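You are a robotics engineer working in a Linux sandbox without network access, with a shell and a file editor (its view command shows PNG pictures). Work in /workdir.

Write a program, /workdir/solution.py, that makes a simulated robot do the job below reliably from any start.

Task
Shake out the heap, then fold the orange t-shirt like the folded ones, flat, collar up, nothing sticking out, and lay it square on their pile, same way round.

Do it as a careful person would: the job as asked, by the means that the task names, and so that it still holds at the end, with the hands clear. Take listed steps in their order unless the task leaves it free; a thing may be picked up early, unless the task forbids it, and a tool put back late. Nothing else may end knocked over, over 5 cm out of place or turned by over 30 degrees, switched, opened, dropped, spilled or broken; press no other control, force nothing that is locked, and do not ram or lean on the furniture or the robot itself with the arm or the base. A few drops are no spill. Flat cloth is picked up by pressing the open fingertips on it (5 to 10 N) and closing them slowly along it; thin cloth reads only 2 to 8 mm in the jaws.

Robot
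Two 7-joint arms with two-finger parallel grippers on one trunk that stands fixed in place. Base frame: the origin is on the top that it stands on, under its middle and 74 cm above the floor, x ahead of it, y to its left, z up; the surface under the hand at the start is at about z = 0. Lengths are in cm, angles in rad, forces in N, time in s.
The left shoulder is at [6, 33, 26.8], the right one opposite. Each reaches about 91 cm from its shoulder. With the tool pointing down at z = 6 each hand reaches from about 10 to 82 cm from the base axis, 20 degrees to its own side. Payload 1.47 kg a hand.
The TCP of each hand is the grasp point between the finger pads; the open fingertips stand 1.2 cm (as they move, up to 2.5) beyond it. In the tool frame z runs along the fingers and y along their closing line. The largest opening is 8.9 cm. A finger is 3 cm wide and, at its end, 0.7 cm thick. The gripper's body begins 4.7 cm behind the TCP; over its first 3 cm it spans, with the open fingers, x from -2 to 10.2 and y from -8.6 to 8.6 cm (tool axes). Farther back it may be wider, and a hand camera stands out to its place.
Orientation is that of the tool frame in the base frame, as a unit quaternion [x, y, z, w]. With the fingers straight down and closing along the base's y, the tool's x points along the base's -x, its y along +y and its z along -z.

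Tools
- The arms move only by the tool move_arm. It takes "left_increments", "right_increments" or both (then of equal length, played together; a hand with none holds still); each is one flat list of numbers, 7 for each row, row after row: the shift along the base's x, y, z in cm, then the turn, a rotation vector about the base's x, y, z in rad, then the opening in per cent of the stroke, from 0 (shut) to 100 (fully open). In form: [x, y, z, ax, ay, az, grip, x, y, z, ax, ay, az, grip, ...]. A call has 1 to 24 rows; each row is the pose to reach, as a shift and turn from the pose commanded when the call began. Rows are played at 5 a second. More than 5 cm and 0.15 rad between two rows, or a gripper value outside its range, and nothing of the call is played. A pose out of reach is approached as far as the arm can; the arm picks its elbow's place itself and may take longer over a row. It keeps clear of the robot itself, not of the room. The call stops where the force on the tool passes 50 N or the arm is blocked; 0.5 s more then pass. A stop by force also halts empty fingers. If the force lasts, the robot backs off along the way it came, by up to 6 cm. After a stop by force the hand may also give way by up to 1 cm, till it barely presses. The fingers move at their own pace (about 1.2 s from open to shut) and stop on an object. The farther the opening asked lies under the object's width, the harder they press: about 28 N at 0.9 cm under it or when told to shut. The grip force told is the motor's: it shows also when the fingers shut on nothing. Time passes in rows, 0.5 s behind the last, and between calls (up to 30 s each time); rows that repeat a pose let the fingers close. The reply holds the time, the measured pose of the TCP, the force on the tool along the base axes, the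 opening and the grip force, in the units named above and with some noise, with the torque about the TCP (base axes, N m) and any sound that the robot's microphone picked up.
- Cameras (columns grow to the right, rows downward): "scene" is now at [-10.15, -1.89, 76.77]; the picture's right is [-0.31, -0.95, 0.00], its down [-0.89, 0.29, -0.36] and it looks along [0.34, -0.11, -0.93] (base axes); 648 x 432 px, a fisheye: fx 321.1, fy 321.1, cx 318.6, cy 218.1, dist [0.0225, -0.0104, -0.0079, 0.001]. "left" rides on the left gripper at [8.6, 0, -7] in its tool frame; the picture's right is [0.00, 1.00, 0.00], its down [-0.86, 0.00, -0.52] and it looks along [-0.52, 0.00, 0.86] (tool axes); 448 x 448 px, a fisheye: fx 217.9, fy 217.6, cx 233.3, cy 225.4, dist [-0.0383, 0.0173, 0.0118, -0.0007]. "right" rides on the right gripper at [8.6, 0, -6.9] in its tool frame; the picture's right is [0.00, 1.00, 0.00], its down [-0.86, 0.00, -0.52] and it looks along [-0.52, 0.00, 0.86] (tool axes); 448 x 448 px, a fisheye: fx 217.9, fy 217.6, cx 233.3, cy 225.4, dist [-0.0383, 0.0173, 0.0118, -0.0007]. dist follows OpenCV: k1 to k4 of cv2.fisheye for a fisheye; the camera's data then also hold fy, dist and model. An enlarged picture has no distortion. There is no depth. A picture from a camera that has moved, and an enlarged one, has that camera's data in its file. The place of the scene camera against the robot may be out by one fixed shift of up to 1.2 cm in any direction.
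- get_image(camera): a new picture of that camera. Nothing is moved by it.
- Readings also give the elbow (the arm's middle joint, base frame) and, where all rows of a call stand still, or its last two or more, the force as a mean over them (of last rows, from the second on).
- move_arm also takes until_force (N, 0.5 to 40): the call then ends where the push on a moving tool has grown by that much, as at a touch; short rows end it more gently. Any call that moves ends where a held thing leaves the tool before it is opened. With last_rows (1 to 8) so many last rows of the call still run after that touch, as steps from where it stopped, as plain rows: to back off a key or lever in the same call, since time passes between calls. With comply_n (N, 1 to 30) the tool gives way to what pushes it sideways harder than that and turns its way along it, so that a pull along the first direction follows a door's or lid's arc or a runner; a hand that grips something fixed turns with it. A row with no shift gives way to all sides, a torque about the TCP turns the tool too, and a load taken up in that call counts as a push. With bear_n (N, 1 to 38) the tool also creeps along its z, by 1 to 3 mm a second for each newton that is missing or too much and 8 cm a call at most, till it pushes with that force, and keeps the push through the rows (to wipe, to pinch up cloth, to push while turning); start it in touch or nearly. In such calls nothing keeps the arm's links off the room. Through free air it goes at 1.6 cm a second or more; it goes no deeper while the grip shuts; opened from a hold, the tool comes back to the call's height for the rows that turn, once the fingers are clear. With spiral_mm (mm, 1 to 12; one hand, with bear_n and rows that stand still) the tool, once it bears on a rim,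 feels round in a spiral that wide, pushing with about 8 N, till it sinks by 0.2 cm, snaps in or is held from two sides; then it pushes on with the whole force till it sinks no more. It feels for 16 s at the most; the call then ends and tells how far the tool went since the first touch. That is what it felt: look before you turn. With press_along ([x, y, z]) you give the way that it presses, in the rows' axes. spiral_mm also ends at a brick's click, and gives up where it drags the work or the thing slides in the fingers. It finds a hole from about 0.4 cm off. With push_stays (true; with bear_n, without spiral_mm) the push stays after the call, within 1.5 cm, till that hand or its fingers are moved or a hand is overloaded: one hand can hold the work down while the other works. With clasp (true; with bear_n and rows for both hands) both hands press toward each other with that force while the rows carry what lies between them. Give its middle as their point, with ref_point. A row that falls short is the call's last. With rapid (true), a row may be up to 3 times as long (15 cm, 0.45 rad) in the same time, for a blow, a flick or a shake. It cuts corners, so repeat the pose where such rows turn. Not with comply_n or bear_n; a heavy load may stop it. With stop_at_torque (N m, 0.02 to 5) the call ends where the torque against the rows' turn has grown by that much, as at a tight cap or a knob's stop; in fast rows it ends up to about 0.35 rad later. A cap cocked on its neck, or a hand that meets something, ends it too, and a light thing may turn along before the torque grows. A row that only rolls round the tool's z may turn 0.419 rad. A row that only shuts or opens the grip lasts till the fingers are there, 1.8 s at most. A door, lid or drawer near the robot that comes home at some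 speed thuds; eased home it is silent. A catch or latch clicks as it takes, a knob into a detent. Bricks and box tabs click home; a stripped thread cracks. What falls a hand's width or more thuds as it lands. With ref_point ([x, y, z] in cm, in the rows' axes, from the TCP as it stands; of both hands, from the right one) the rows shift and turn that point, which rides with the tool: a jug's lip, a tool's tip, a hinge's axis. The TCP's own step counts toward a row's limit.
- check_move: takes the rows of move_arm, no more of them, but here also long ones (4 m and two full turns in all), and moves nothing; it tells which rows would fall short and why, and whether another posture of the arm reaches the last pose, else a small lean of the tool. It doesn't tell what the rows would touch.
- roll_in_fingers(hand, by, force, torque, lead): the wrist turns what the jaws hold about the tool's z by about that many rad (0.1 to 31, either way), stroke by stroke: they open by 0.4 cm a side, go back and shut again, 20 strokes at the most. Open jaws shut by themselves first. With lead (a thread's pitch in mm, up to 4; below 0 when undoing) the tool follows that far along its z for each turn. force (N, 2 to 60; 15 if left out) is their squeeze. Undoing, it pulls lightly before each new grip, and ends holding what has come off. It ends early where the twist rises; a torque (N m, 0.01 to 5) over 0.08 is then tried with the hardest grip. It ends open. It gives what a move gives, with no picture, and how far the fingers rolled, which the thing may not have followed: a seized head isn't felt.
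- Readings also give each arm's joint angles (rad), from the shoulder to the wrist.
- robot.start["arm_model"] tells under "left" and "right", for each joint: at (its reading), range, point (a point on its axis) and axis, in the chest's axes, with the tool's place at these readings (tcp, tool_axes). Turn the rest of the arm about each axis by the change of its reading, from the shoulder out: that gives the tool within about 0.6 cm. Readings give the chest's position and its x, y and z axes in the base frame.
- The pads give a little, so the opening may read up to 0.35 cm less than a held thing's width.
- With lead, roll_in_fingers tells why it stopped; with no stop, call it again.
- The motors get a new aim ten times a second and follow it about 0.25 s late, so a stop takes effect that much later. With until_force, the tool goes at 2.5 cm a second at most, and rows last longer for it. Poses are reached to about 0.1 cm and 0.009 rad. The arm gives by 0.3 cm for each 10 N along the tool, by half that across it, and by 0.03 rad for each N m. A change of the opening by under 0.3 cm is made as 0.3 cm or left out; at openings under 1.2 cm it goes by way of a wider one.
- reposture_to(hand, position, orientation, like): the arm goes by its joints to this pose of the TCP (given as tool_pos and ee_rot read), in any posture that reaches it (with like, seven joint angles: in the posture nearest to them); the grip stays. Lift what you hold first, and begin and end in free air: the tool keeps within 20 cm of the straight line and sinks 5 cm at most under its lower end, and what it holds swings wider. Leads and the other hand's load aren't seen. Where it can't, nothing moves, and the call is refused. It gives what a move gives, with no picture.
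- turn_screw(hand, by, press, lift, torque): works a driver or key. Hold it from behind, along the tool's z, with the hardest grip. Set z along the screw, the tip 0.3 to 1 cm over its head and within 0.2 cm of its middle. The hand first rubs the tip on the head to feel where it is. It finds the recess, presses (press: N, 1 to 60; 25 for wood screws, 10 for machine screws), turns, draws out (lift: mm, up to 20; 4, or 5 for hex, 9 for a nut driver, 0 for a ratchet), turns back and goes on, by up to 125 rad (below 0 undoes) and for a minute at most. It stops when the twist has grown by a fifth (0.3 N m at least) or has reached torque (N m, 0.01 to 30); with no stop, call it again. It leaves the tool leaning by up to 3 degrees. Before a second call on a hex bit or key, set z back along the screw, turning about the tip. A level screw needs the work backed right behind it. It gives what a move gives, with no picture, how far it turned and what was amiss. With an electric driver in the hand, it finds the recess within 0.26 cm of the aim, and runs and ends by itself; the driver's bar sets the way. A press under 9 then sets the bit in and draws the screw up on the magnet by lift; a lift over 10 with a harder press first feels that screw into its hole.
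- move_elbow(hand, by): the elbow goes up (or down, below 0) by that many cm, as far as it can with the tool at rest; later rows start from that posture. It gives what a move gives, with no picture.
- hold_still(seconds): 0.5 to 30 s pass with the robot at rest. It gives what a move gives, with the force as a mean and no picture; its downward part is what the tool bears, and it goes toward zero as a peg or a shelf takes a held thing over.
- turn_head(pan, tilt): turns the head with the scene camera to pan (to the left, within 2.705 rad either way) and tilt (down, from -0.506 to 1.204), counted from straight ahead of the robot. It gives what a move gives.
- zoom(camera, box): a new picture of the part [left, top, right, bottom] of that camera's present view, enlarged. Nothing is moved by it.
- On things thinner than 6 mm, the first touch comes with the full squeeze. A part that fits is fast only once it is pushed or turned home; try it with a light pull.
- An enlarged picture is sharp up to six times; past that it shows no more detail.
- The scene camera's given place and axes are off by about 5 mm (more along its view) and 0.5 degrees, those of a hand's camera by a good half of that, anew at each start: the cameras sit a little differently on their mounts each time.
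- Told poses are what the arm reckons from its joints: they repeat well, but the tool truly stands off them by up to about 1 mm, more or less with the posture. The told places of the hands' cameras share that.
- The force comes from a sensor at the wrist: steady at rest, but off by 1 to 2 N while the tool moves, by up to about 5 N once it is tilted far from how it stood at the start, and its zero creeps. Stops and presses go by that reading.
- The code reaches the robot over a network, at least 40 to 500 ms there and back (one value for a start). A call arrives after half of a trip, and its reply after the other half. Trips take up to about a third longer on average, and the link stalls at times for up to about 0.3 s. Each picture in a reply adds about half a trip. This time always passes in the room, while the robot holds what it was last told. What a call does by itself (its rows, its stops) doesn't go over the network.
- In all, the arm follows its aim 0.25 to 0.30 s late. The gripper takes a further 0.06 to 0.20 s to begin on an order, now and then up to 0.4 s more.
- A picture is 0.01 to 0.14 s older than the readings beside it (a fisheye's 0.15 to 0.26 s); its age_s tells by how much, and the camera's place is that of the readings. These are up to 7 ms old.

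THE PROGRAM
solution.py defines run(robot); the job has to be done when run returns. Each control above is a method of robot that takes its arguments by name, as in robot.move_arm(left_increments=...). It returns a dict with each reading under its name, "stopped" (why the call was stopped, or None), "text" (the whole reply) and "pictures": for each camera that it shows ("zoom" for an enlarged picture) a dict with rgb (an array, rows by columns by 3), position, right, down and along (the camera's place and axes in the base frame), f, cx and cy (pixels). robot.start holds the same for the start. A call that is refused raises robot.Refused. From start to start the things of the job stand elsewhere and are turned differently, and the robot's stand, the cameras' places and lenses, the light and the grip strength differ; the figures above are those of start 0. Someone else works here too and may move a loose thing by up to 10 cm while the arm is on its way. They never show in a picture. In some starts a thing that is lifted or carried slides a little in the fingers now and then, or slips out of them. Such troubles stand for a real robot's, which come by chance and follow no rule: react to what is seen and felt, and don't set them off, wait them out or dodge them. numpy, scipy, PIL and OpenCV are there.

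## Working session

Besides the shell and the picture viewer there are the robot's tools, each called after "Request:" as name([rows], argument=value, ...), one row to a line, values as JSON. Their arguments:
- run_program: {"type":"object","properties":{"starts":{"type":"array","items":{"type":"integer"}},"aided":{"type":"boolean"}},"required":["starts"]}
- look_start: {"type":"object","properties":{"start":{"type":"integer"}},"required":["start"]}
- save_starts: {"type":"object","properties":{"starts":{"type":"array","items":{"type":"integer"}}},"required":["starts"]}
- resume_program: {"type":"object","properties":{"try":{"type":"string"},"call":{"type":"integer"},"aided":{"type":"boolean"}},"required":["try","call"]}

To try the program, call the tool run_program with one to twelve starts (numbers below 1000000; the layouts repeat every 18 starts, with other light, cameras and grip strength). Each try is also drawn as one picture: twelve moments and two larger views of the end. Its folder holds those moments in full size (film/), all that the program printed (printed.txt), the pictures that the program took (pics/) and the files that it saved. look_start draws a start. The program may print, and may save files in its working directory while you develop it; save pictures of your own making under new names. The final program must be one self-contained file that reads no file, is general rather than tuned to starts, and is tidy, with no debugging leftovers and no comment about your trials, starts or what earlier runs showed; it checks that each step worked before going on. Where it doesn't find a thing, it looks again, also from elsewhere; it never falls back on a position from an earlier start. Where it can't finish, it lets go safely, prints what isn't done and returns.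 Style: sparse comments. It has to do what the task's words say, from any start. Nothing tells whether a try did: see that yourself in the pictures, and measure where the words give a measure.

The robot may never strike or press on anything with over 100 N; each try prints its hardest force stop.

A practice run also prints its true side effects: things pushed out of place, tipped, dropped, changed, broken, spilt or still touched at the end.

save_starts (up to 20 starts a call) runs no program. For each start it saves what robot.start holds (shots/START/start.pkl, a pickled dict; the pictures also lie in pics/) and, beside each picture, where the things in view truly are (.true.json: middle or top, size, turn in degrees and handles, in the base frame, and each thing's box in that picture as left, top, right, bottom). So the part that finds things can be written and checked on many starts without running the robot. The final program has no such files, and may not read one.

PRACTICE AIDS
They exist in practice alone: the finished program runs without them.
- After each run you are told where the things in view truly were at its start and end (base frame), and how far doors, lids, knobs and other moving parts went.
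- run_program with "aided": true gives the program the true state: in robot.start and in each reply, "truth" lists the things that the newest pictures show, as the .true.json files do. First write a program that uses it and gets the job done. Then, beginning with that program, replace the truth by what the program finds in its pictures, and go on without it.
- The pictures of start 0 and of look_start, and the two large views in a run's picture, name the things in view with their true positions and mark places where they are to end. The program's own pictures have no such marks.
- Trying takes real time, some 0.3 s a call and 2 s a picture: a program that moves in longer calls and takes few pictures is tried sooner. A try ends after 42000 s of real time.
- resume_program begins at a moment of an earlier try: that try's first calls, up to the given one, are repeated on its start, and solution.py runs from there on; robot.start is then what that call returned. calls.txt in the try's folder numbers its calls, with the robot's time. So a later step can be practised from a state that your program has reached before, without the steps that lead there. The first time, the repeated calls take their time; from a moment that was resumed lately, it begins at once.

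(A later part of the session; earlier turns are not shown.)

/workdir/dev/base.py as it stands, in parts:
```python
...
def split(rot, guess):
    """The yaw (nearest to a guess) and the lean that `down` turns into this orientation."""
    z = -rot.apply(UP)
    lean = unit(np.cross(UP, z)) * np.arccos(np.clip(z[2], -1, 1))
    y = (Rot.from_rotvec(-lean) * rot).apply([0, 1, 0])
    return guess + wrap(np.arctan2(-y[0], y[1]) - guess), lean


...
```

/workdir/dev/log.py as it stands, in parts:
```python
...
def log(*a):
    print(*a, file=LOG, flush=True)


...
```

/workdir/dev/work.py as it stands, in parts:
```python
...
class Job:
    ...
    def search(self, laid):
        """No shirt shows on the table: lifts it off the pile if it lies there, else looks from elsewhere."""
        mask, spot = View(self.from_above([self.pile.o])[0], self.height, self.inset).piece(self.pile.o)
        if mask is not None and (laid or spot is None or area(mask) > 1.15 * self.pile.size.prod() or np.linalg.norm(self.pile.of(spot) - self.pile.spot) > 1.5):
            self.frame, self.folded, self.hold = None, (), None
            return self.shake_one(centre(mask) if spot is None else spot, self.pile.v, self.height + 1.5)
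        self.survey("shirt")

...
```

```bash
cd /workdir; cat dev/main.py; cat dev/final.py; cat dev/exp6.py; cat dev/build.sh; cat dev/fin3.py
```

```text
def run(robot):
    job, misses, trouble = Job(robot), 0, "it would not come out neat"
    for _ in range(MOST_STEPS):
        try:
            if misses:
                job.recover()
            if job.step(afresh=misses >= 3):
                print("The shirt lies folded on its pile.")
                return
            misses = 0
        except (Retry, Lost, robot.Refused, ValueError, IndexError, TypeError) as error:
            misses += 1
            if isinstance(error, Lost) or misses == MOST_MISSES:
                trouble = error
                break
            print(f"Looking again: {error}.")
    with suppress(robot.Refused):
        job.recover()
    print(f"Not done: the shirt is not neatly folded on its pile ({trouble}).")
"""Builds the tidy solution.py from the dev files."""
import re
rd=lambda f:open('/workdir/dev/'+f).read()
t=rd('base.py')+rd('shape.py')+rd('work.py')+rd('main.py')
t=t.replace('''                if not folded and P.get("force") and P["force"].pop(0):  #dev
                    break  #dev
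''','')
t=''.join(l for l in t.splitlines(True) if '#dev' not in l)
t=re.sub(r'P\.get\("\w+", (\([^()]*\)|[-\d.]+)\)',r'\1',t)
t=t.replace(' + -',' - ').replace('MODEL(robot)[h]','self.r["arm_model"][h]')
t=t.replace('View(pic := self.overview(),','View(self.overview(),')
t=t.replace('import time\nfrom itertools import combinations\nimport numpy as np\nimport cv2\n','''"""Shakes out a t-shirt, folds it (sides in, then in half) and lays it on the pile of folded ones.

Each step begins with a look at the shirt as it lies, which also checks the step before.
Hand positions are those of the fingertips; lengths are in cm, grips in per cent.
"""
from contextlib import suppress
from itertools import combinations

import cv2
import numpy as np
''')
assert 'P.' not in re.sub(r'\w+P\.','',t) and 'log(' not in t.replace('np.log(','')
open('/workdir/solution.py','w').write(t)


A2 = (0, 0, 18), (0.6, 0.3, 36), (1.0, 1.0, 50), (1.0, 3.5, 50), (0, 7.5, 50)
VARIANTS = {k: dict(release=A2) for k in (398, 401, 407, 409, 411, 413)}
VARIANTS[2] = dict(steps=4)


def pat(J, a, b, grip, wide, force):
    A, p = J.arms, J.pile.at(a, b)
    A.fast({"left": [(vec(p, J.height + 9), PI + J.pile.turn, grip, PLUMB)]}, hold=1)
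    A.go({"left": [(vec(p, J.height + 2.6 + touch_height(grip, PLUMB)),)]}, step=3.3)
    A.go({"left": [(None,)] * 4}, bear_n=force)
    if wide != grip:
        A.go({"left": [(None, None, wide)]}, bear_n=force)
    A.go({"left": [(A.pos("left") + 5 * UP,)]})
    A.fast({"left": [(vec(J.pile.o - [5, 0], 29), PI, None, PLUMB)]}, hold=2)


def run(robot):
    P.update(VARIANTS.get(start_no(), {}))
    log("P", P)
    J = Job(Logged(robot))
    misses = 0
    try:
        for n in range(P.get("steps", 7)):
            try:
                if misses:
                    J.recover()
                J.step()
                misses = 0
                if J.laid:
                    log("ok", J.check_pile())
                    dev_top(J, "stroked")
                    dev_zoom(J, J.pile.o, 4)
                    pat(J, 0, -4, 3, 55, 3)
                    dev_top(J, "collar")
                    pat(J, 0, 9.3, 90, 90, 6)
                    dev_top(J, "fold")
                    return
            except (Retry, robot.Refused) as e:
                log("RETRY", e)
                misses += 1
    except Exception:
        import traceback
        log(traceback.format_exc())
#!/bin/sh
cd /workdir; cat dev/base.py dev/log.py dev/shape.py dev/work.py dev/exp3.py > solution.py
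"""fin3.py ROUND starts [W]: last hand picture of the stack (top view) with the pile's true box"""
import sys,json,glob,cv2,numpy as np
sys.path.insert(0,'/workdir'); import solution as S
def load(f):
    p=json.load(open(f[:-4]+'.json')); p['rgb']=cv2.imread(f)[...,::-1].copy(); return p
cells=[]; W=int(sys.argv[3]) if len(sys.argv)>3 else 480
for s in sys.argv[2].split(','):
    s,_,n=s.partition(':')
    d=glob.glob(f'/workdir/runs/{int(sys.argv[1]):03d}_*start{s}')[0]
    th=json.load(open(f'/workdir/shots/{int(s)%18}/pics/000_scene.true.json'))['things']
    F=S.Frame(th[1]['centre'][:2],np.radians(th[1]['yaw']-90))
    p=load(f'{d}/pics/{n}_left.png' if n else sorted(glob.glob(d+'/pics/*left.png'))[-1])
    a,b=np.meshgrid(np.linspace(-17,17,W),np.linspace(17,-17,W))
    uv=S.project(p,np.dstack([F.at(a,b),np.full(a.shape,5.6)])).astype(np.float32)
    im=cv2.remap(p['rgb'],uv[...,0],uv[...,1],cv2.INTER_CUBIC)[...,::-1].copy()
    px=lambda ab:np.int32((np.array(ab)*[1,-1]+17)*W/34)
    cv2.rectangle(im,px((-10.75,-12.2)),px((10.75,12.2)),(0,255,0),1)
    cv2.rectangle(im,px((-8.25,-9.7)),px((8.25,9.7)),(255,200,0),1); cv2.rectangle(im,px((-13.25,-14.7)),px((13.25,14.7)),(255,200,0),1)
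    cv2.putText(im,s+n,(4,14),0,0.5,(255,255,0),1); cells.append(im)
n=min(len(cells),2000//W); cells+=[cells[0]*0]*(-len(cells)%n)
cv2.imwrite('/workdir/pics/m.png',np.vstack([np.hstack(cells[i:i+n]) for i in range(0,len(cells),n)]))
```

```bash
cd /workdir; sed -n 245,330p dev/work.py; cat dev/log.py
```

```text
        edges = (high, CUFF[0]), (low, SIDE_SEAM + 1)
        at_cuff, at_hem = (f.at(s * (self.extent(f, s, b, most) - depth + gap / 2), b) for b, most in edges)
        own = "left" if way[1] < 0 else "right"
        points = {own: at_cuff, OTHER[own]: at_hem}
        pull = 0 if self.folded or f.v[0] > 0 else np.clip(f.at(0, 42)[1] * np.sign(way[1]) - 1, 0, 6)
        reach = {h: s * f.of(p)[0] - gap / 2 - self.half for h, p in points.items()}
        reach[own] += min(pull, 1.5) * np.interp(sleeve, (23.5, 25.5), (1, 0))  # the pull draws a tucked sleeve out
        arcs = {h: (reach[h], max(0.7 * reach[h], 4.2), P.get("side_z", 1.3) + 0.7 * (p is at_cuff) * len(self.folded)) for h, p in points.items()}
        at = self.pinch({h: self.grasp(h, p, way, also=[p - way * pull, p + way * 2 * reach[h]], twist=0.6) for h, p in points.items()}, grip)
        f.lay(f.o - way * (gap / 2 + pull), f.turn)
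        self.folded += (s,)
        self.turn_over(at, arcs, way, wipe(4.5), pull)

    def fold_half(self, f):
        depth, both = P.get("half_depth", 6.1), np.array([-8, 8])
        gap = depth + 0.7
        free = lambda p: sample(self.inset, p) > 1.2 and p[0] > (9.6 if abs(p[1]) > 4 else 10.7)
        b = next((b for b in np.arange(LENGTH - depth, 38, -0.5) if all(map(free, f.at(both, b + gap / 2)))), 38)
        points, _ = self.share(*f.at(both, b + gap / 2))
        at = self.pinch({h: self.grasp(h, p, f.v, 1.6 * PI) for h, p in points.items()}, gap / STROKE)
        f.lay(f.at(0, gap / 2), f.turn)
        reach = b - P.get("crease", 24.8) - f.hem / 2
        self.turn_over(at, dict.fromkeys(at, (reach, 0.8 * reach, P.get("half_z", 2.0))), -f.v, SPREAD)

    def tow(self, k):
        """Tows the folded shirt by its fold until it lies the same way round as the pile, handy for both arms."""
        h, grip, radius = "right", 60, P.get("radius", 17)
        turn = wrap(self.pile.turn - k.turn - 0.7) + 0.7
        p = k.at(0, k.size[1] / 2 - P.get("tow_depth", 3) + grip * STROKE / 2)
        start = p - k.v * radius
        goal = np.array([min(self.far - 7, 52) - radius, -7])
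        first = start + k.v * np.clip((goal - start) @ k.v, 2, 30)
        goal = goal if abs(turn) > 1 else first + np.clip(goal - first, -4, 4)
        path = [(first + (goal - first) * t + heading(k.turn + turn * t) * radius, turn * t) for t in np.linspace(0, 1, 2 + int(abs(turn) / 0.125))]
        _, yaw, _ = grasp = self.grasp(h, p, k.v, PI + turn / 2)
        at = self.pinch({h: grasp}, grip)[h]
        self.move({h: [(at + vec(q - p, P.get("tow_lift", 1.0)), yaw + t) for q, t in path]}, step=3.5, turn=0.14, hold=1)
        self.let_go({h: heading(k.turn + turn)}, wipe(2))

    def carry(self, k):
        """Hangs the folded shirt from the corners of its open end and lays it on the pile, fold first."""
        A, pile = self.arms, Frame(self.pile.at(0.4, 0), self.pile.turn)
        to_fold = k.size[1] / 2 - k.spot[1]
        upper, under = to_fold + COLLAR_TO_DAISY, LENGTH - self.frame.hem - 1.3 - COLLAR_TO_DAISY - to_fold
        depth = np.clip(max(k.size[1] - upper + 5, k.size[1] - under + 4.2), 5.2, 6.8)  # deep enough to catch both layers
        log("depth", round(depth, 1))  #dev
        grip, across, drop = min((depth + 1.5) / STROKE, 86), k.size[0] / 2 - 2.4, k.size[1] - 1 - depth
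        points = {h: k.at(-SIDE[h] * across, depth - k.size[1] / 2 - grip * STROKE / 2) for h in HANDS}
        like = {"left": 1.6 * PI, "right": 0.7 * PI}
        grasps = {h: (p, A.yaw_for(h, p, k.v, like[h]), vec(k.v * 0.3 * (h == "right"), 0)) for h, p in points.items()}
        at = self.pinch(grasps, grip)
        across = np.linalg.norm((at["left"] - at["right"])[:2]) / 2

        def pose(h, f, b, z, tilt):
            _, yaw, lean = grasps[h]
            turn = wrap(f.turn - k.turn)
            yaw, lean = split(Rot.from_rotvec(vec(f.u * tilt, 0)) * Rot.from_rotvec(UP * turn) * down(yaw, lean), yaw + turn)
            p = vec(f.at(-SIDE[h] * across, b), z + 0.45 * (h == "right" and z < self.height + 4))
            return p, yaw, None, A.lean_for(h, [p, p - vec(4 * f.v, 0)], f.u, lean)

        b0, high = k.of((at["left"] + at["right"])[:2] / 2)[1], self.height + drop + 4
        steps = [(b0 + 3, 8.5, 0), (b0 + 14, drop, 0.4), (b0 + 17, high + 1, 0.6)]
        self.move({h: [pose(h, k, *step) for step in steps] for h in HANDS}, step=4.2)
        end = depth - k.size[1] / 2 + P.get("end", -1.0)
        start = end + drop + P.get("over", 1.5)
        self.move({h: [pose(h, pile, start, high - 1, 1.0)] for h in HANDS}, step=3.5, hold=2)
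        self.laid = True
        steps = [(start - 4, drop - 2, 0.9), (end + 6, 7, 0.45), (end + 2, 3.3, 0.3), (end, 2.2, 0.25)]
        self.move({h: [pose(h, pile, b, self.height + z, tilt) for b, z, tilt in steps] for h in HANDS}, step=3, hold=1)
        if self.spread(dict.fromkeys(HANDS, -pile.v), P.get("release", SLIP_OUT)):
            dev_top(self, "released")  #dev
            self.stroke({h: pose(h, pile, 2.7 - self.pile.size[1] / 2, self.height + 2.4, 0.1) for h in HANDS}, -1.1 * pile.v)
        self.park()

    def stroke(self, poses, way):
        """Presses the shut fingers lightly on the cloth and draws them along, to flatten what a pinch left standing."""
        A = self.arms
        if A.go({h: [(p + 7 * UP, yaw, None, lean), (None, None, 3), (p,)] for h, (p, yaw, _, lean) in poses.items()}, step=3.6):
            A.go({h: [(None,)] * 4 for h in poses}, bear_n=3)
            A.go({h: [(A.pos(h) + vec(way, 0),)] for h in poses}, step=0.5, bear_n=3)
        A.go({h: [(A.pos(h) + 4 * UP,)] for h in poses})

    # Shaking out

    def hanging(self, x, top, below=0):
        """How far the cloth hangs down in the plane at x, and whether the print, this far below the hands, faces the robot."""


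import os, re, sys, pickle, json
LOG = open("log.txt", "w")


def log(*a):
    print(*a, file=LOG, flush=True)


def MODEL(robot):
    return robot.start.get("arm_model") or ARM_MODEL


class Logged:
    def __init__(self, robot):
        self.robot, self.start, self.Refused = robot, robot.start, robot.Refused
        self.t0, self.n, self.clock, self.truth = time.time(), 0, robot.start["clock"], robot.start.get("truth")

    def __getattr__(self, name):
        def call(**kw):
            t = time.time()
            r = getattr(self.robot, name)(**kw)
            self.n += 1
            self.truth = r.get("truth", self.truth)
            extra = [l for l in r["text"].split("\n") if not re.match(r"(clock|left_|right_|chest|head pan|left joints|right joints|taken|[\d.]+ times)", l)]
            c = r.get("clock", self.clock)
            who = sys._getframe(1)
            while who.f_code.co_name in ("play", "go", "fast", "call", "<lambda>"):
                who = who.f_back
            s = f"#{self.n} {who.f_code.co_name}:{name} t={c:.1f} (+{c - self.clock:.1f}, real {time.time() - t:.0f}/{time.time() - self.t0:.0f})"
            if "left_tool_pos" in r:
                for h in HANDS:
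                    s += f" | {h[0]} {np.round(r[h + '_tool_pos'], 1).tolist()} F{np.round(r[h + '_ft_force']).astype(int).tolist()} o{r[h + '_opening']} g{r[h + '_grasp_force']:.0f} j3={r[h + '_joint angles'][2]:.1f}"
            log(s, " / ".join(extra)[:260], "STOP" if r.get("stopped") else "")
            self.clock = c
            return r
        return call


def start_no():
    return int(re.search(r"start(\d+)", os.getcwd()).group(1))


ARM_MODEL = {'left': {'at': [0.67544, -0.32987, -0.27, 2.17154, -0.09041, 1.28997, -2.69933], 'range': [[-3.05433, 3.05433], [-2.02458, 2.05949], [-3.05433, 3.05433], [-0.05236, 3.15905], [-3.05433, 3.05433], [-1.65806, 3.10669], [-3.05433, 3.05433]], 'point': [[6.0, 33.0, 0.0], [6.0, 33.0, 0.0], [-1.41, 38.93, 27.72], [3.21, 37.03, 29.36], [35.15, 22.6, 27.28], [35.15, 22.6, 27.28], [42.01, 19.33, 17.58]], 'axis': [[0.0, 0.0, -1.0], [0.6252, 0.7804, 0.0], [0.2528, -0.2025, -0.9461], [0.4056, 0.91, -0.0864], [-0.8675, 0.413, 0.2772], [0.4299, 0.9029, 0.0003], [-0.0001, -0.0003, 1.0]], 'slides': [False, False, False, False, False, False, False], 'tcp': [42.01, 19.34, 2.6], 'tool_axes': [[-1.0, 0.0022, -0.0001], [0.0022, 1.0, 0.0003], [0.0001, 0.0003, -1.0]]}, 'right': {'at': [1.39173, -0.56235, -0.84544, 2.20313, -0.42185, 1.35438, -2.41623], 'range': [[-3.05433, 3.05433], [-2.02458, 2.05949], [-3.05433, 3.05433], [-0.05236, 3.15905], [-3.05433, 3.05433], [-1.65806, 3.10669], [-3.05433, 3.05433]], 'point': [[6.0, -33.0, 0.0], [6.0, -33.0, 0.0], [3.22, -48.37, 24.79], [7.61, -46.17, 26.65], [35.87, -25.34, 26.21], [35.87, -25.34, 26.21], [41.56, -20.3, 16.51]], 'axis': [[0.0, 0.0, 1.0], [-0.984, 0.1781, 0.0], [-0.095, -0.5247, 0.846], [-0.5401, 0.741, 0.399], [0.7307, 0.6481, -0.2146], [-0.6638, 0.748, -0.001], [0.0008, -0.0006, -1.0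]], 'slides': [False, False, False, False, False, False, False], 'tcp': [41.57, -20.31, 1.53], 'tool_axes': [[-1.0, -0.0005, -0.0008], [-0.0005, 1.0, -0.0006], [0.0008, -0.0006, -1.0]]}}


P = {}
COUNT = [0]


def dev_look(J, pic):
    COUNT[0] += 1
    cv2.imwrite(f"look{COUNT[0]:02d}.png", top_view(pic, 0.4)[20:400, 60:680, ::-1])
    log("look", COUNT[0], J.mask is not None and round(area(J.mask)), J.robot.truth and {k: v for k, v in J.robot.truth[0].items() if k in ("own_corners", "neck", "lies_open", "top_z")})


def dev_snap(J, hands):
    for h in hands:
        J.robot.get_image(camera=h)


def dev_zoom(J, p, z):
    u, v = project(J.scene, vec(p, z)).astype(int)
    J.robot.zoom(camera="scene", box=[max(int(u) - 90, 0), max(int(v) - 90, 0), int(u) + 90, int(v) + 90])


def dev_pairs(J, rim, corners, pairs):
    im = cv2.imread(f"look{COUNT[0]:02d}.png")
    px = lambda p: (to_px(p) - [60, 20]).astype(int)
    for p in rim.edge[rim.stitched][::3]:
        cv2.circle(im, px(p), 1, (0, 255, 255), -1)
    for i in corners:
        cv2.line(im, px(rim.edge[i]), px(rim.edge[i] + unit(rim.out[i]) * 3), (255, 0, 0), 2)
    if pairs:
        best = max(pairs, key=lambda k: k[0])
        for p, _ in best[2]:
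            cv2.circle(im, px(p), 6, (0, 255, 0) if best[1] else (255, 255, 255), 2)
    cv2.imwrite(f"look{COUNT[0]:02d}.png", im)


def dev_top(J, tag):
    J.robot.get_image(camera="left")
    t = next((t for t in J.robot.truth or [] if "corners" in t), None)
    if t:
        c, pile = np.array(t["corners"]), J.pile
        log("SNAP", tag, "centre", pile.of(np.array(t["centre"][:2])).round(1), "corners", pile.of(c[:, :2]).round(1).tolist(), "neck", pile.of(np.array(t["neck"][:2])).round(1), "top", t["top_z"], "mid", t["centre"][2])
```

```bash
cd /workdir; cat dev/base.py; ls runs | tail -32; ls runs/026*399/pics; cat runs/026*399/printed.txt | tail -40
```

```text
import time
from itertools import combinations
import numpy as np
import cv2
from scipy import ndimage
from scipy.spatial import cKDTree
from scipy.spatial.transform import Rotation as Rot

HANDS = ("left", "right")
SIDE = {"left": 1, "right": -1}
OTHER = {"left": "right", "right": "left"}
PI = np.pi
UP = np.array([0, 0, 1.0])
TIP = 2.5 * UP
PLUMB = np.zeros(3)
STROKE = 0.0888  # cm of opening for each per cent of grip
MOST_STEPS, MOST_MISSES = 45, 6

# Pictures are laid out on a grid over the table, PPC pixels to the cm.
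PPC, X_TOP, Y_LEFT, ROWS, COLS = 5, 78.0, 74.0, 400, 750
GRID = np.stack(np.meshgrid(X_TOP - np.arange(ROWS) / PPC, Y_LEFT - np.arange(COLS) / PPC, indexing="ij"), -1)


def vec(p, z):
    return np.array([p[0], p[1], z], float)


def unit(v):
    return np.asarray(v, float) / (np.linalg.norm(v) + 1e-9)


def perp(v):
    return np.array([-v[1], v[0]])


def angle(v):
    return np.arctan2(v[1], v[0])


def heading(a):
    return np.array([np.cos(a), np.sin(a)])


def wrap(a):
    return (a + PI) % (2 * PI) - PI


def to_px(p):
    p = np.asarray(p, float)
    return np.stack([(Y_LEFT - p[..., 1]) * PPC, (X_TOP - p[..., 0]) * PPC], -1)


def to_xy(q):
    q = np.asarray(q, float)
    return np.stack([X_TOP - q[..., 1] / PPC, Y_LEFT - q[..., 0] / PPC], -1)


def disc(cm):
    n = 2 * int(round(cm * PPC)) + 1
    return cv2.getStructuringElement(cv2.MORPH_ELLIPSE, (n, n))


def morph(mask, op, cm):
    return cv2.morphologyEx(mask.astype(np.uint8), op, disc(cm)) > 0


def project(pic, pts):
    d = np.asarray(pts, float) - np.asarray(pic["position"])
    x, y, z = d @ np.asarray(pic["right"]), d @ np.asarray(pic["down"]), d @ np.asarray(pic["along"])
    if pic.get("model") == "fisheye":
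        r = np.hypot(x, y) + 1e-9
        t = np.arctan2(r, z)
        k, t2 = pic["dist"], t * t
        s = np.where(t < 1.3, t * (1 + t2 * (k[0] + t2 * (k[1] + t2 * (k[2] + t2 * k[3])))) / r, 1e3)
    else:
        s = 1 / np.maximum(z, 1e-3)
    return np.stack([pic["cx"] + pic["f"] * x * s, pic["cy"] + pic.get("fy", pic["f"]) * y * s], -1)


def top_view(pic, z):
    uv = project(pic, np.dstack([GRID, np.full((ROWS, COLS), z)])).astype(np.float32)
    return cv2.remap(pic["rgb"], uv[..., 0], uv[..., 1], cv2.INTER_LINEAR)


def chroma(rgb, blur=0.8):
    v = np.log(cv2.GaussianBlur(rgb.astype(np.float32), (0, 0), blur) + 3)
    return v[..., 0] - v[..., 1], v[..., 1] - v[..., 2]


def wood_level(rgb, where):
    red, yellow = chroma(rgb)
    ok = where & (rgb[..., 1] > 35) & (red < 0.38) & (yellow > 0.15)
    return float(np.median(red[ok])), float(np.median(yellow[ok]))


def find_table(rgb):
    core = (GRID[..., 0] > 22) & (GRID[..., 0] < 52) & (np.abs(GRID[..., 1]) < 48)
    r0, y0 = wood_level(rgb, core)
    red, yellow = chroma(rgb, 1.2)
    wood = morph((np.abs(red - r0) < 0.085) & (np.abs(yellow - y0) < 0.11) & (rgb[..., 1] > 35), cv2.MORPH_OPEN, 0.8)
    labels, n = ndimage.label(wood)
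    keep = np.flatnonzero(np.bincount(labels[core], minlength=n + 1)[1:] > 20 * PPC**2) + 1
    wood = np.isin(labels, keep)
    sides = []
    for axis, sign, span in ((0, 1, (-50, 50)), (1, 1, (25, 52)), (1, -1, (25, 52))):
        reach = np.where(wood, sign * GRID[..., axis], -1e3).max(axis)
        along = GRID[0, :, 1] if axis == 0 else GRID[:, 0, 0]
        ok = (along > span[0]) & (along < span[1]) & (reach > 0)
        t, d = along[ok], reach[ok]
        tries = [(np.sum(np.abs(d - k * t - c) < 0.4), k, c) for k in np.linspace(-0.03, 0.03, 7) for c in (d - k * t)[::6] if c > d.max() - 14]
        _, k, c = max(tries)
        near = np.abs(d - k * t - c) < 0.5
        sides.append(np.polyfit(t[near], d[near], 1))
    x, y = GRID[..., 0], GRID[..., 1]
    inset = np.minimum.reduce([np.polyval(sides[0], y) - x, np.polyval(sides[1], x) - y, np.polyval(sides[2], x) + y])
    return inset, float(sides[0][1]), float(np.polyval(sides[1], 40)), -float(np.polyval(sides[2], 40))


def blobs(mask, least=25):
    labels, n = ndimage.label(mask)
    sizes = np.bincount(labels.ravel())[1:]
    return [labels == i + 1 for i in np.argsort(-sizes) if sizes[i] > least * PPC**2]


def area(mask):
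    return mask.sum() / PPC**2


def outline(mask):
    cs, _ = cv2.findContours(mask.astype(np.uint8), cv2.RETR_EXTERNAL, cv2.CHAIN_APPROX_NONE)
    return to_xy(max(cs, key=len)[:, 0])


def down(yaw, lean=PLUMB):
    return Rot.from_rotvec(lean) * Rot.from_rotvec([0, 0, yaw]) * Rot.from_quat([0, 1, 0, 0])


def split(rot, guess):
    """The yaw (nearest to a guess) and the lean that `down` turns into this orientation."""
    z = -rot.apply(UP)
    lean = unit(np.cross(UP, z)) * np.arccos(np.clip(z[2], -1, 1))
    y = (Rot.from_rotvec(-lean) * rot).apply([0, 1, 0])
    return guess + wrap(np.arctan2(-y[0], y[1]) - guess), lean


def touch_height(grip, lean):
    """Height of the tip point when the fingers, this far open and leaning, meet the table."""
    return 1.5 * np.sin(np.linalg.norm(lean)) - 1.3 * (grip / 100) ** 3


class Chain:
    def __init__(self, model, chest):
        self.at, self.range = np.array(model["at"]), np.array(model["range"])
        self.point, self.axis = np.array(model["point"]) + chest, np.array(model["axis"])
        self.tcp, self.axes = np.array(model["tcp"]) + chest, np.array(model["tool_axes"]).T

    def forward(self, q):
        R, t, points, axes = np.eye(3), np.zeros(3), [], []
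        for p, a, d in zip(self.point, self.axis, q - self.at):
            points.append(R @ p + t)
            axes.append(R @ a)
            Q = cv2.Rodrigues(a * d)[0]
            R, t = R @ Q, R @ (p - Q @ p) + t
        return R @ self.tcp + t, R @ self.axes, np.array(points), np.array(axes)

    def solve(self, pos, rot, q):
        """Joint angles for a pose, with the third joint kept as in q; also the error left."""
        q, goal = np.array(q, float), rot.as_matrix()
        for _ in range(40):
            p, R, points, axes = self.forward(q)
            err = np.r_[pos - p, 25 * cv2.Rodrigues(goal @ R.T)[0].ravel()]
            if np.linalg.norm(err) < 0.05:
                break
            J = np.hstack([np.cross(axes, p - points), 25 * axes]).T
            J[:, 2] = 0
            dq = J.T @ np.linalg.solve(J @ J.T + 2 * np.eye(6), err)
            q = np.clip(q + dq * min(1, 0.5 / np.abs(dq).max()), self.range[:, 0] + 0.04, self.range[:, 1] - 0.04)
        return q, np.linalg.norm(err)


class Arms:
    def __init__(self, robot):
        self.robot, self.r = robot, robot.start
        self.grip = {h: 0.0 if self.r[h + "_grasp_force"] > 5 else min(self.r[h + "_opening"] / STROKE, 100) for h in HANDS}
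        self.yaw = {h: PI * SIDE[h] for h in HANDS}
        self.chain = {h: Chain(MODEL(robot)[h], np.array(self.r["chest position"])) for h in HANDS}

    def pos(self, h):
        return self.r[h + "_tool_pos"] + self.rot(h).apply(TIP)

    def rot(self, h):
        return Rot.from_quat(self.r[h + "_ee_rot"])

    def azimuth(self, h, p):
        return angle(np.asarray(p)[:2] - self.chain[h].point[0, :2])

    def attitude(self, h):
        return split(self.rot(h), self.yaw[h])

    def yaw_for(self, h, p, closing, like=PI):
        """The wrist turn that closes along a direction, nearest to `like` within the wrist's range."""
        mid = self.azimuth(h, p) + SIDE[h] * like
        return mid + wrap(2 * (angle(closing) - PI / 2 - mid)) / 2

    def slack(self, h, p, lean):
        """How far the wrist is inside the arm's inner and outer reach."""
        axis = Rot.from_rotvec(lean).apply(UP)
        d = p + 27.2 * axis - self.chain[h].point[0]
        along = d @ axis
        reach = np.hypot(along, np.linalg.norm(d - along * axis) - 7.6)
        return min(reach - 14.5, 62.5 - reach)

    def lean_for(self, h, points, axis, like=PLUMB):
        """The lean, changed as little as may be about an axis, with which the hand reaches all the points."""
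        tries = [like + vec(unit(axis) * t, 0) for t in sorted(np.arange(-0.9, 0.91, 0.05), key=abs)]
        return max(tries, key=lambda lean: min(0, *(self.slack(h, p, lean) for p in points)))

    def reposture(self, h, pos, yaw):
        az, tcp = self.azimuth(h, pos), pos - down(yaw).apply(TIP)
        like = self.chain[h].solve(tcp, down(yaw), [-SIDE[h] * az, 0, 0, 2, 0, 1, SIDE[h] * (yaw - az) - PI])[0]
        self.r = self.robot.reposture_to(hand=h, position=tcp.tolist(), orientation=down(yaw).as_quat().tolist(), like=like.tolist())
        self.yaw[h] = yaw

    def holds(self, h):
        return self.grip[h] == 0 and self.r[h + "_opening"] > 0.1

    def play(self, rows, **kw):
        """rows: for each hand a list of (position, yaw, grip, lean). Tells whether all of them were played."""
        n = len(next(iter(rows.values())))
        size = int(np.ceil(n / np.ceil(n / 24)))
        for i in range(0, n, size):
            part, args = {h: seq[i:i + size] for h, seq in rows.items()}, {}
            for h, seq in part.items():
                p0, r0 = np.array(self.r[h + "_tool_pos"]), self.rot(h).inv()
                poses = [(p, down(yaw, lean), g) for p, yaw, g, lean in seq]
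                args[h + "_increments"] = [round(float(v), 4) for p, r, g in poses for v in (*(p - r.apply(TIP) - p0), *(r * r0).as_rotvec(), g)]
            self.r = self.robot.move_arm(**args, **kw)
            for h, seq in part.items():
                away = lambda row: round(np.linalg.norm(row[0] - self.pos(h)) + 10 * (down(row[1], row[3]) * self.rot(h).inv()).magnitude())
                _, self.yaw[h], self.grip[h], _ = min(seq[::-1], key=away)
            if self.r["stopped"] or any(np.linalg.norm((seq[-1][0] - self.pos(h))[:2 if "bear_n" in kw else 3]) > 2 for h, seq in part.items()):
                return False
        return True

    def go(self, ways, step=4.4, turn=0.13, hold=0, **kw):
        """ways: for each hand a list of (position, yaw, grip, lean); None or a missing entry keeps the value."""
        rows, cur = {h: [] for h in ways}, {}
        for h in ways:
            yaw, lean = self.attitude(h)
            cur[h] = [self.pos(h), yaw, self.grip[h], lean]
        for k in range(len(next(iter(ways.values())))):
            nxt, n = {}, 1
            for h in ways:
                nxt[h] = [c if v is None else np.asarray(v, float) for c, v in zip(cur[h], list(ways[h][k]) + [None] * 3)]
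                swing = np.hypot(nxt[h][1] - cur[h][1], np.linalg.norm(nxt[h][3] - cur[h][3])) + 0.3 * abs(nxt[h][1] - cur[h][1]) * np.linalg.norm(nxt[h][3] + cur[h][3])
                n = max(n, int(np.ceil(np.linalg.norm(nxt[h][0] - cur[h][0]) / step)), int(np.ceil(swing / turn)))
            for h in ways:
                for i in range(1, n + 1):
                    p, yaw, g, lean = (a + (b - a) * i / n for a, b in zip(cur[h], nxt[h]))
                    rows[h].append((p, float(yaw), float(g), lean))
            cur = nxt
        return self.play({h: seq + seq[-1:] * hold for h, seq in rows.items()}, **kw)

    def fast(self, ways, step=13, **kw):
        return self.go(ways, step=step, turn=0.4, rapid=True, **kw)
020_start361
020_start364
020_start366
020_start370
021_start378
021_start379
021_start380
021_start381
021_start382
021_start383
021_start384
021_start385
021_start386
021_start387
021_start388
021_start389
022_start381
023_start381
024_start381
025_start381
026_start396
026_start398
026_start399
026_start401
026_start403
026_start407
026_start408
026_start409
026_start410
026_start411
026_start412
026_start413
000_left.json
000_left.png
000_right.json
000_right.png
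000_scene.json
000_scene.png
005_scene.json
005_scene.png
006_zoom.json
006_zoom.png
008_left.json
008_left.png
010_left.json
010_left.png
012_zoom.json
012_zoom.png
015_left.json
015_left.png
016_right.json
016_right.png
027_zoom.json
027_zoom.png
029_right.json
029_right.png
030_left.json
030_left.png
039_zoom.json
039_zoom.png
042_left.json
042_left.png
043_right.json
043_right.png
051_zoom.json
051_zoom.png
054_right.json
054_right.png
063_zoom.json
063_zoom.png
065_left.json
065_left.png
066_right.json
066_right.png
076_left.json
076_left.png
087_left.json
087_left.png
090_left.json
090_left.png
091_zoom.json
091_zoom.png
099_left.json
099_left.png
106_left.json
106_left.png
```

```bash
cd /workdir; ls runs/026_start399; grep -v "^#" runs/026_start399/log.txt | tail -30; grep "^#" runs/026_start399/log.txt | sed -n 60,90p; python3 - <<'E'
import cv2,numpy as np
d='/workdir/runs/026_start399/pics/'
ims=[cv2.resize(cv2.imread(d+f),(600,600) if 'zoom' not in f else (900,600)) for f in ['051_zoom.png','063_zoom.png','065_left.png','066_right.png','090_left.png']]
cv2.imwrite('/workdir/pics/m.png',np.vstack([np.hstack(ims[:2]),np.hstack(ims[2:])]))
E
```

```text
calls.txt
film
film.png
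log.txt
look01.png
look02.png
look03.png
look04.png
look05.png
pics
printed.txt
solution.py
P {}
pile [46.55191338 39.1217559 ] 77.3287512251792 [20.47875881 22.59947696] 3.710882497171367 shift [-2.54407334 -1.13803855] table 66.18793551918168 67.05739722440433 -60.066748961957124
look 1 2047 {'top_z': 0.7, 'own_corners': [[63.2, 15.8, 0.2], [62.9, -20.7, 0.3], [24.2, -29.5, 0.3], [24.7, 25.4, 0.3]], 'lies_open': 1.0, 'neck': [14.7, -2.0, 0.2]}
match () [62.5 -3.5] 3.13 hem 0.0 off 0.0 over 0.0 sleeve 6.6 bare 0.001 ease 1 warp [ 1.02 -0.  ]
register [-0.4  0.8] 0.9 {'left': (array([0.2, 0.4]), 0.94), 'right': (array([-0.4,  1. ]), 0.99)}
look 2 1531 {'top_z': 2.3, 'own_corners': [[62.9, 5.5, 1.9], [62.9, -16.9, 0.2], [24.9, -25.8, 0.2], [26.0, -4.4, 2.3]], 'lies_open': 0.79, 'neck': [15.3, 1.7, 0.2]}
match (1,) [63.1  0.5] 3.14 hem 0.0 off 0.0 over 0.0 sleeve 6.8 bare 0.006 ease 1 warp [ 1.01 -0.01]
register [0.  1.4] 0.86 {'right': (array([0.8, 1.6]), 0.94), 'left': (array([-0.2,  1.6]), 0.97)}
look 3 1024 {'top_z': 2.3, 'own_corners': [[64.0, 2.8, 1.9], [63.0, -2.6, 1.7], [26.2, 5.7, 2.3], [27.4, -5.0, 1.6]], 'lies_open': 0.54, 'neck': [16.2, 0.1, 0.2]}
match (1, -1) [64.  -1.6] 3.13 hem 0.0 off 0.0 over 0.0 sleeve 7.4 bare 0.005 ease 1 warp [0.97 0.  ]
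register [1.4 1. ] 0.84 {'left': (array([1. , 0.4]), 0.95), 'right': (array([1.6, 1.2]), 0.95)}
look 4 515 {'top_z': 4.0, 'own_corners': [[61.3, 4.1, 1.7], [60.7, -1.6, 1.3], [52.5, -5.2, 0.9], [50.7, -5.7, 1.5]], 'lies_open': 0.26, 'neck': [61.5, -0.2, 1.0]}
packet [50.6 -1.1] -3.1 [21.2 24.2] bulge 1.7 dent 0.6 spot [-0.7  3.9] D 16.0
register [0.6 1.4] 0.94 {'right': (array([0.6, 1.6]), 0.94)}
look 5 519 {'top_z': 4.1, 'own_corners': [[31.4, -5.3, 1.7], [34.0, -0.2, 1.4], [43.2, -0.2, 0.9], [45.4, -0.7, 1.6]], 'lies_open': 0.26, 'neck': [34.4, -1.0, 1.0]}
packet [43.8 -7. ] -0.37 [21.1 25.6] bulge 0.4 dent 0.6 spot [-0.7  6.4] D 19.2
depth 6.0
register [ 0.2 -0.2] 0.91 {'left': (array([0.4, 0.2]), 0.9), 'right': (array([ 0.2, -0.2]), 0.96)}
SNAP released centre [-2.   1.2] corners [[8.9, 10.5], [-10.7, 11.0], [-9.9, -11.5], [9.7, -11.2]] neck [-5.8 -5.4] top 11.2 mid 5.8
on pile [-1.1  0.1] 0.02 beyond [1.3 0.4]
packet [46.9 40.2] -0.2 [20.8 22. ] bulge 1.1 dent 0.4 spot [-0.8  5.9] D 16.9
ok True
SNAP stroked centre [-2.   1.1] corners [[8.9, 10.6], [-10.8, 10.9], [-10.3, -11.5], [9.6, -11.5]] neck [-5.8 -5.6] top 11.2 mid 5.8
SNAP collar centre [-2.3  1.2] corners [[8.9, 10.5], [-10.7, 11.3], [-10.5, -11.5], [9.6, -11.5]] neck [-6.7 -5.2] top 10.7 mid 5.7
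SNAP fold centre [-2.3  1.2] corners [[8.9, 10.6], [-10.7, 11.3], [-10.5, -11.5], [9.6, -11.5]] neck [-6.7 -5.1] top 10.7 mid 5.6
#60 stroke:move_arm t=129.3 (+1.5, real 58/4469) | l [39.6, 48.8, 8.2] F[0, 0, 0] o0.21 g0 j3=-0.4 | r [35.9, 31.9, 8.4] F[-1, 0, 0] o0.32 g0 j3=2.7  
#61 stroke:move_arm t=130.5 (+1.2, real 50/4519) | l [38.6, 49.0, 7.8] F[0, 0, 0] o0.21 g0 j3=-0.4 | r [34.9, 32.2, 8.0] F[0, 0, 0] o0.32 g0 j3=2.7  
#62 stroke:move_arm t=132.2 (+1.7, real 43/4562) | l [38.6, 49.0, 11.8] F[0, 0, 0] o0.21 g0 j3=-0.4 | r [34.9, 32.3, 11.9] F[-1, 0, 0] o0.32 g0 j3=2.6  
#63 park:move_arm t=135.3 (+3.1, real 8/4570) | l [29.0, 46.1, 30.5] F[0, 0, 0] o4.44 g0 j3=-0.4 | r [29.0, -45.9, 30.6] F[0, 0, 0] o4.41 g0 j3=2.4  
#64 reposture:reposture_to t=136.8 (+1.5, real 6/4576) | l [29.0, 46.0, 30.5] F[0, 0, 0] o4.44 g0 j3=-0.0 | r [29.0, -45.9, 30.6] F[0, 0, 0] o4.41 g0 j3=2.4  
#65 reposture:reposture_to t=140.9 (+4.1, real 11/4587) | l [29.0, 46.0, 30.5] F[0, 0, 0] o4.44 g0 j3=-0.0 | r [29.0, -46.0, 30.5] F[0, 0, 0] o4.41 g0 j3=-0.0  
#66 from_above:move_arm t=142.4 (+1.5, real 4/4591) | l [41.6, 39.1, 31.5] F[0, 0, 0] o4.44 g0 j3=0.2 | r [29.0, -46.0, 30.5] F[0, 0, 0] o4.41 g0 j3=-0.0  
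#67 hand_picture:get_image t=142.4 (+0.0, real 2/4592)  
#68 park:move_arm t=143.7 (+1.3, real 4/4597) | l [29.0, 46.1, 30.5] F[0, 0, 0] o4.44 g0 j3=-0.0 | r [29.1, -46.0, 30.5] F[0, 0, 0] o4.41 g0 j3=-0.0  
#69 dev_top:get_image t=143.7 (+0.0, real 2/4599)  
#70 dev_zoom:zoom t=143.7 (+0.0, real 3/4601)  
#71 pat:move_arm t=145.4 (+1.7, real 5/4606) | l [42.7, 40.0, 15.2] F[0, 0, 0] o0.28 g0 j3=0.1 | r [29.0, -46.0, 30.5] F[0, 0, 0] o4.41 g0 j3=-0.0  
#72 pat:move_arm t=146.5 (+1.1, real 20/4626) | l [42.6, 40.0, 8.9] F[0, 0, 0] o0.28 g0 j3=0.2 | r [29.0, -46.0, 30.5] F[0, 0, 0] o4.41 g0 j3=-0.0  
#73 pat:move_arm t=147.9 (+1.4, real 57/4683) | l [42.6, 40.0, 8.5] F[0, 0, 0] o0.28 g0 j3=0.2 | r [29.0, -46.0, 30.5] F[0, 0, 0] o4.41 g0 j3=-0.0  
#74 pat:move_arm t=149.4 (+1.5, real 48/4731) | l [42.7, 40.0, 8.0] F[0, -1, 1] o4.87 g0 j3=0.2 | r [29.0, -46.0, 30.5] F[0, 0, 0] o4.41 g0 j3=-0.0  
#75 pat:move_arm t=150.5 (+1.1, real 28/4759) | l [42.6, 40.0, 13.0] F[0, 0, 0] o4.87 g0 j3=0.1 | r [29.0, -46.0, 30.5] F[0, 0, 0] o4.41 g0 j3=-0.0  
#76 pat:move_arm t=151.9 (+1.4, real 26/4785) | l [41.5, 39.1, 31.5] F[0, 0, 0] o4.87 g0 j3=0.1 | r [29.0, -46.0, 30.5] F[0, 0, 0] o4.41 g0 j3=-0.0  
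#77 dev_top:get_image t=151.9 (+0.0, real 2/4787)  
#78 pat:move_arm t=153.4 (+1.5, real 3/4790) | l [55.7, 37.1, 15.1] F[0, 0, 0] o8.01 g0 j3=0.2 | r [29.0, -46.0, 30.5] F[0, 0, 0] o4.41 g0 j3=-0.0  
#79 pat:move_arm t=154.6 (+1.2, real 13/4803) | l [55.6, 37.1, 7.9] F[0, 0, 0] o8.01 g0 j3=0.2 | r [29.0, -46.0, 30.5] F[0, 0, 0] o4.41 g0 j3=-0.0  
#80 pat:move_arm t=156.1 (+1.5, real 38/4841) | l [55.6, 37.1, 7.0] F[0, 0, 1] o8.01 g0 j3=0.2 | r [29.0, -46.0, 30.5] F[0, 0, 0] o4.41 g0 j3=-0.0  
#81 pat:move_arm t=157.2 (+1.1, real 25/4866) | l [55.5, 37.1, 11.9] F[0, 0, 0] o8.01 g0 j3=0.2 | r [29.0, -46.0, 30.5] F[0, 0, 0] o4.41 g0 j3=-0.0  
#82 pat:move_arm t=158.6 (+1.4, real 6/4872) | l [41.6, 39.1, 31.5] F[0, 0, 0] o8.01 g0 j3=0.1 | r [29.0, -46.0, 30.5] F[0, 0, 0] o4.41 g0 j3=-0.0  
#83 dev_top:get_image t=158.6 (+0.0, real 3/4875)  
```

View /workdir/pics/m.png

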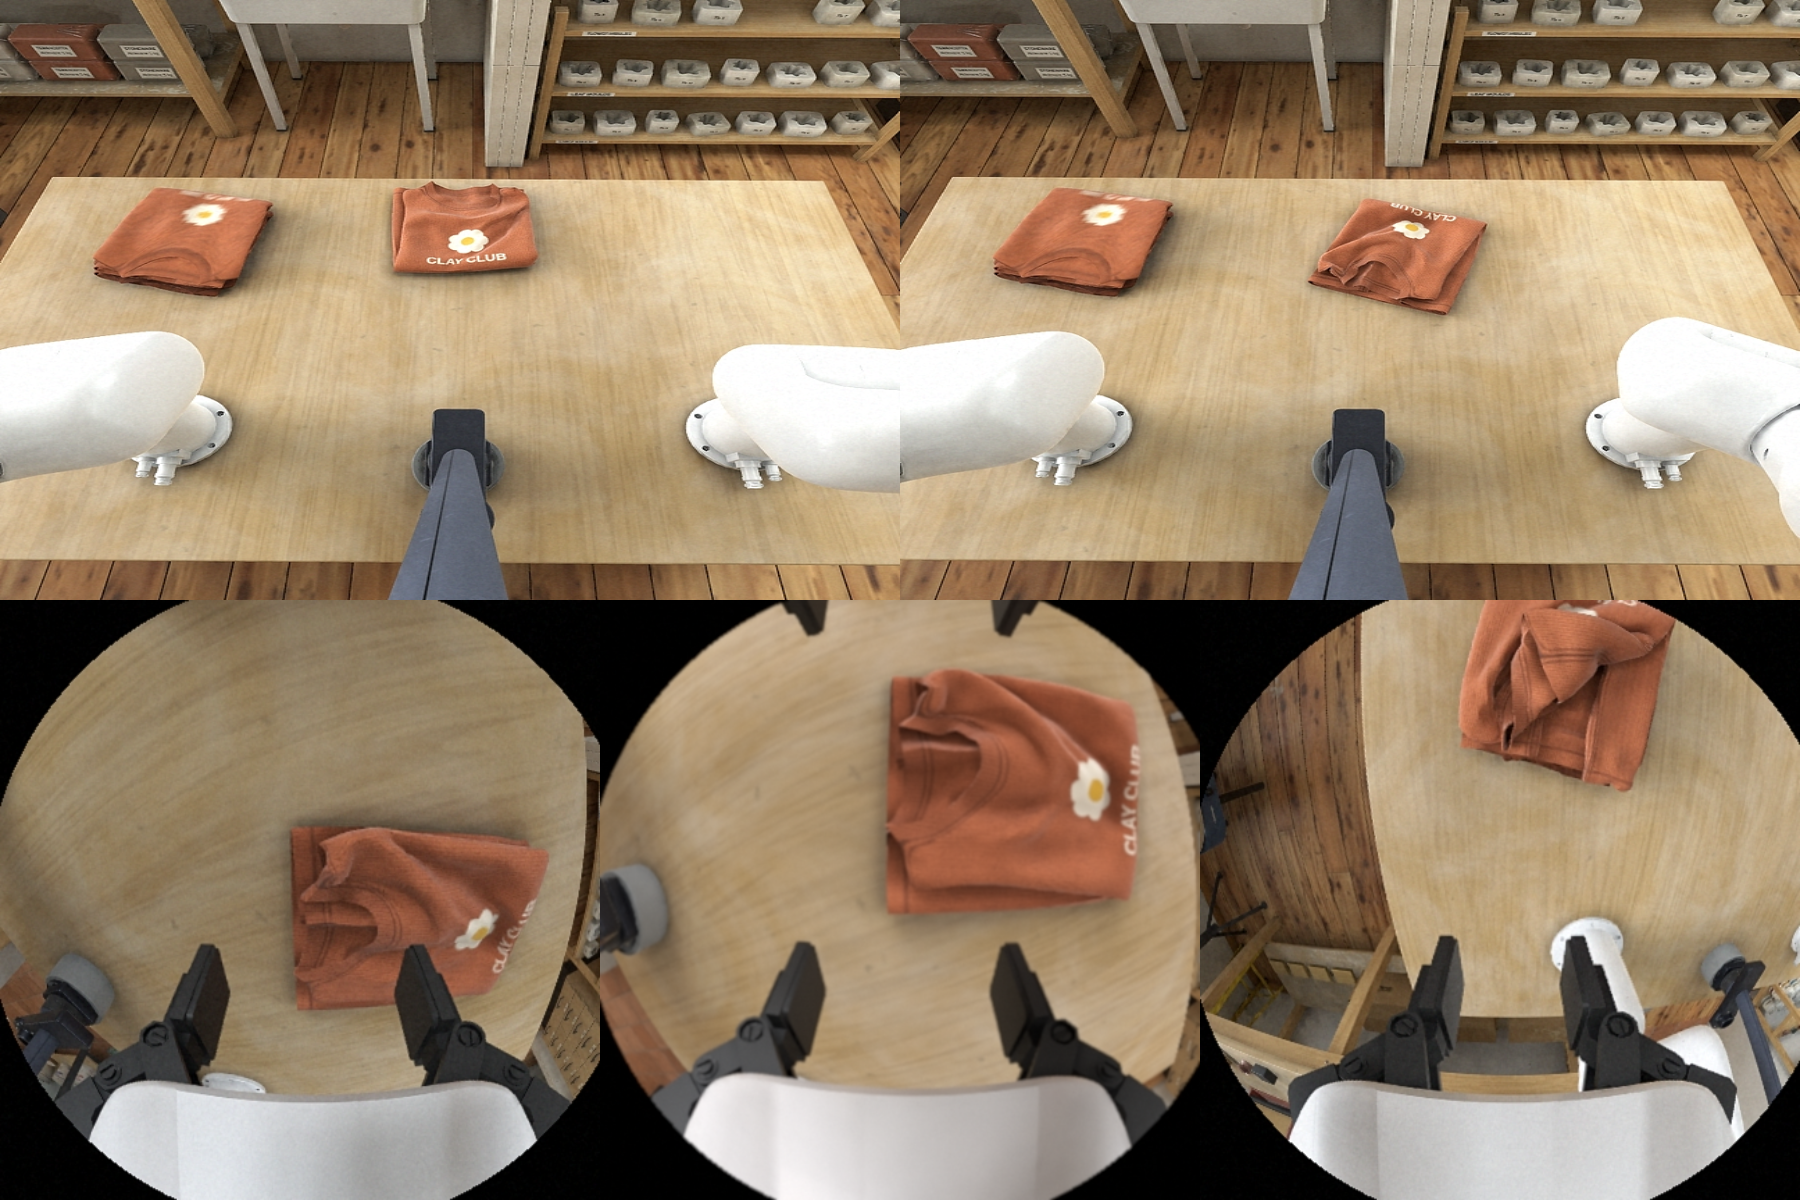

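```bash
cd /workdir; cat > dev/t19.py <<'E'
import glob,re
for d in sorted(glob.glob('/workdir/runs/0*')):
    if int(d.split('/')[-1][:3])<15: continue
    try: L=open(d+'/log.txt').read().split('\n')
    except: continue
    for i,l in enumerate(L):
        if l.startswith('depth'):
            out=[]
            for m in L[i+1:i+16]:
                if m.startswith('#') and 'move_arm' in m:
                    o=re.findall(r' o([\d.]+) g(\d+)',m)
                    if int(o[0][1])>5 or int(o[1][1])>5: out.append('/'.join(x[0] for x in o))
            pk=[m for m in L[:i] if m.startswith('packet')][-1]
            on=next((m for m in L[i:] if m.startswith('on pile')),'')
            sn=[re.search(r'top ([\d.]+)',m).group(1) for m in L[i:] if m.startswith('SNAP')]
            print(d.split('/')[-1],l,out,re.sub(r'\s+',' ',pk[pk.index(']')+1:]),sn[:2])
E
python3 dev/t19.py
```

```text
015_start198 depth 7.0 ['0.93/0.96', '0.81/0.93', '0.81/0.87', '0.81/0.87']  -0.29 [21.3 24.3] bulge 0.5 dent 0.8 spot [-0.4 4.3] D 16.5 []
015_start215 depth 7.3 ['0.85/0.68', '0.75/0.6', '0.75/0.6', '0.75/0.6']  -0.08 [20.9 26.3] bulge 0.5 dent 1.1 spot [0.2 4.8] D 17.9 []
015_start217 depth 5.2 ['0.91/0.65', '0.8/0.49', '0.76/0.49', '0.76/0.49']  -0.27 [23.1 23.8] bulge 0.6 dent 1.4 spot [-2.5 4.9] D 16.7 []
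015_start218 depth 5.5 ['0.76/0.76', '0.72/0.72', '0.72/0.68', '0.68/0.64']  -0.33 [20.3 24.8] bulge 0.4 dent 0.7 spot [-0.2 5.2] D 17.6 []
015_start219 depth 5.2 ['0.73/0.53', '0.64/0.48', '0.64/0.48', '0.64/0.48']  -0.33 [21.1 24.5] bulge 0.6 dent 0.8 spot [-0.2 5.2] D 17.4 []
015_start220 depth 5.3 ['0.72/0.76', '0.65/0.68', '0.65/0.68', '0.65/0.68']  -0.23 [20.9 24.7] bulge 0.3 dent 0.3 spot [-0.5 5.2] D 17.6 []
015_start238 depth 5.2 ['0.76/0.64', '0.69/0.6', '0.69/0.6', '0.64/0.56']  -0.24 [20.8 26.6] bulge 1.0 dent 0.5 spot [-1. 9.2] D 22.5 []
015_start244 depth 5.6 ['0.99/0.87', '0.84/0.76', '0.84/0.76', '0.8/0.72']  -0.25 [20.7 25.2] bulge 0.2 dent 0.4 spot [-0.1 5.6] D 18.2 []Traceback (most recent call last):
  File "/workdir/dev/t19.py", line 13, in <module>
    pk=[m for m in L[:i] if m.startswith('packet')][-1]
       ~~~~~~~~~~~~~~~~~~~~~~~~~~~~~~~~~~~~~~~~~~~~^^^^
IndexError: list index out of range
```

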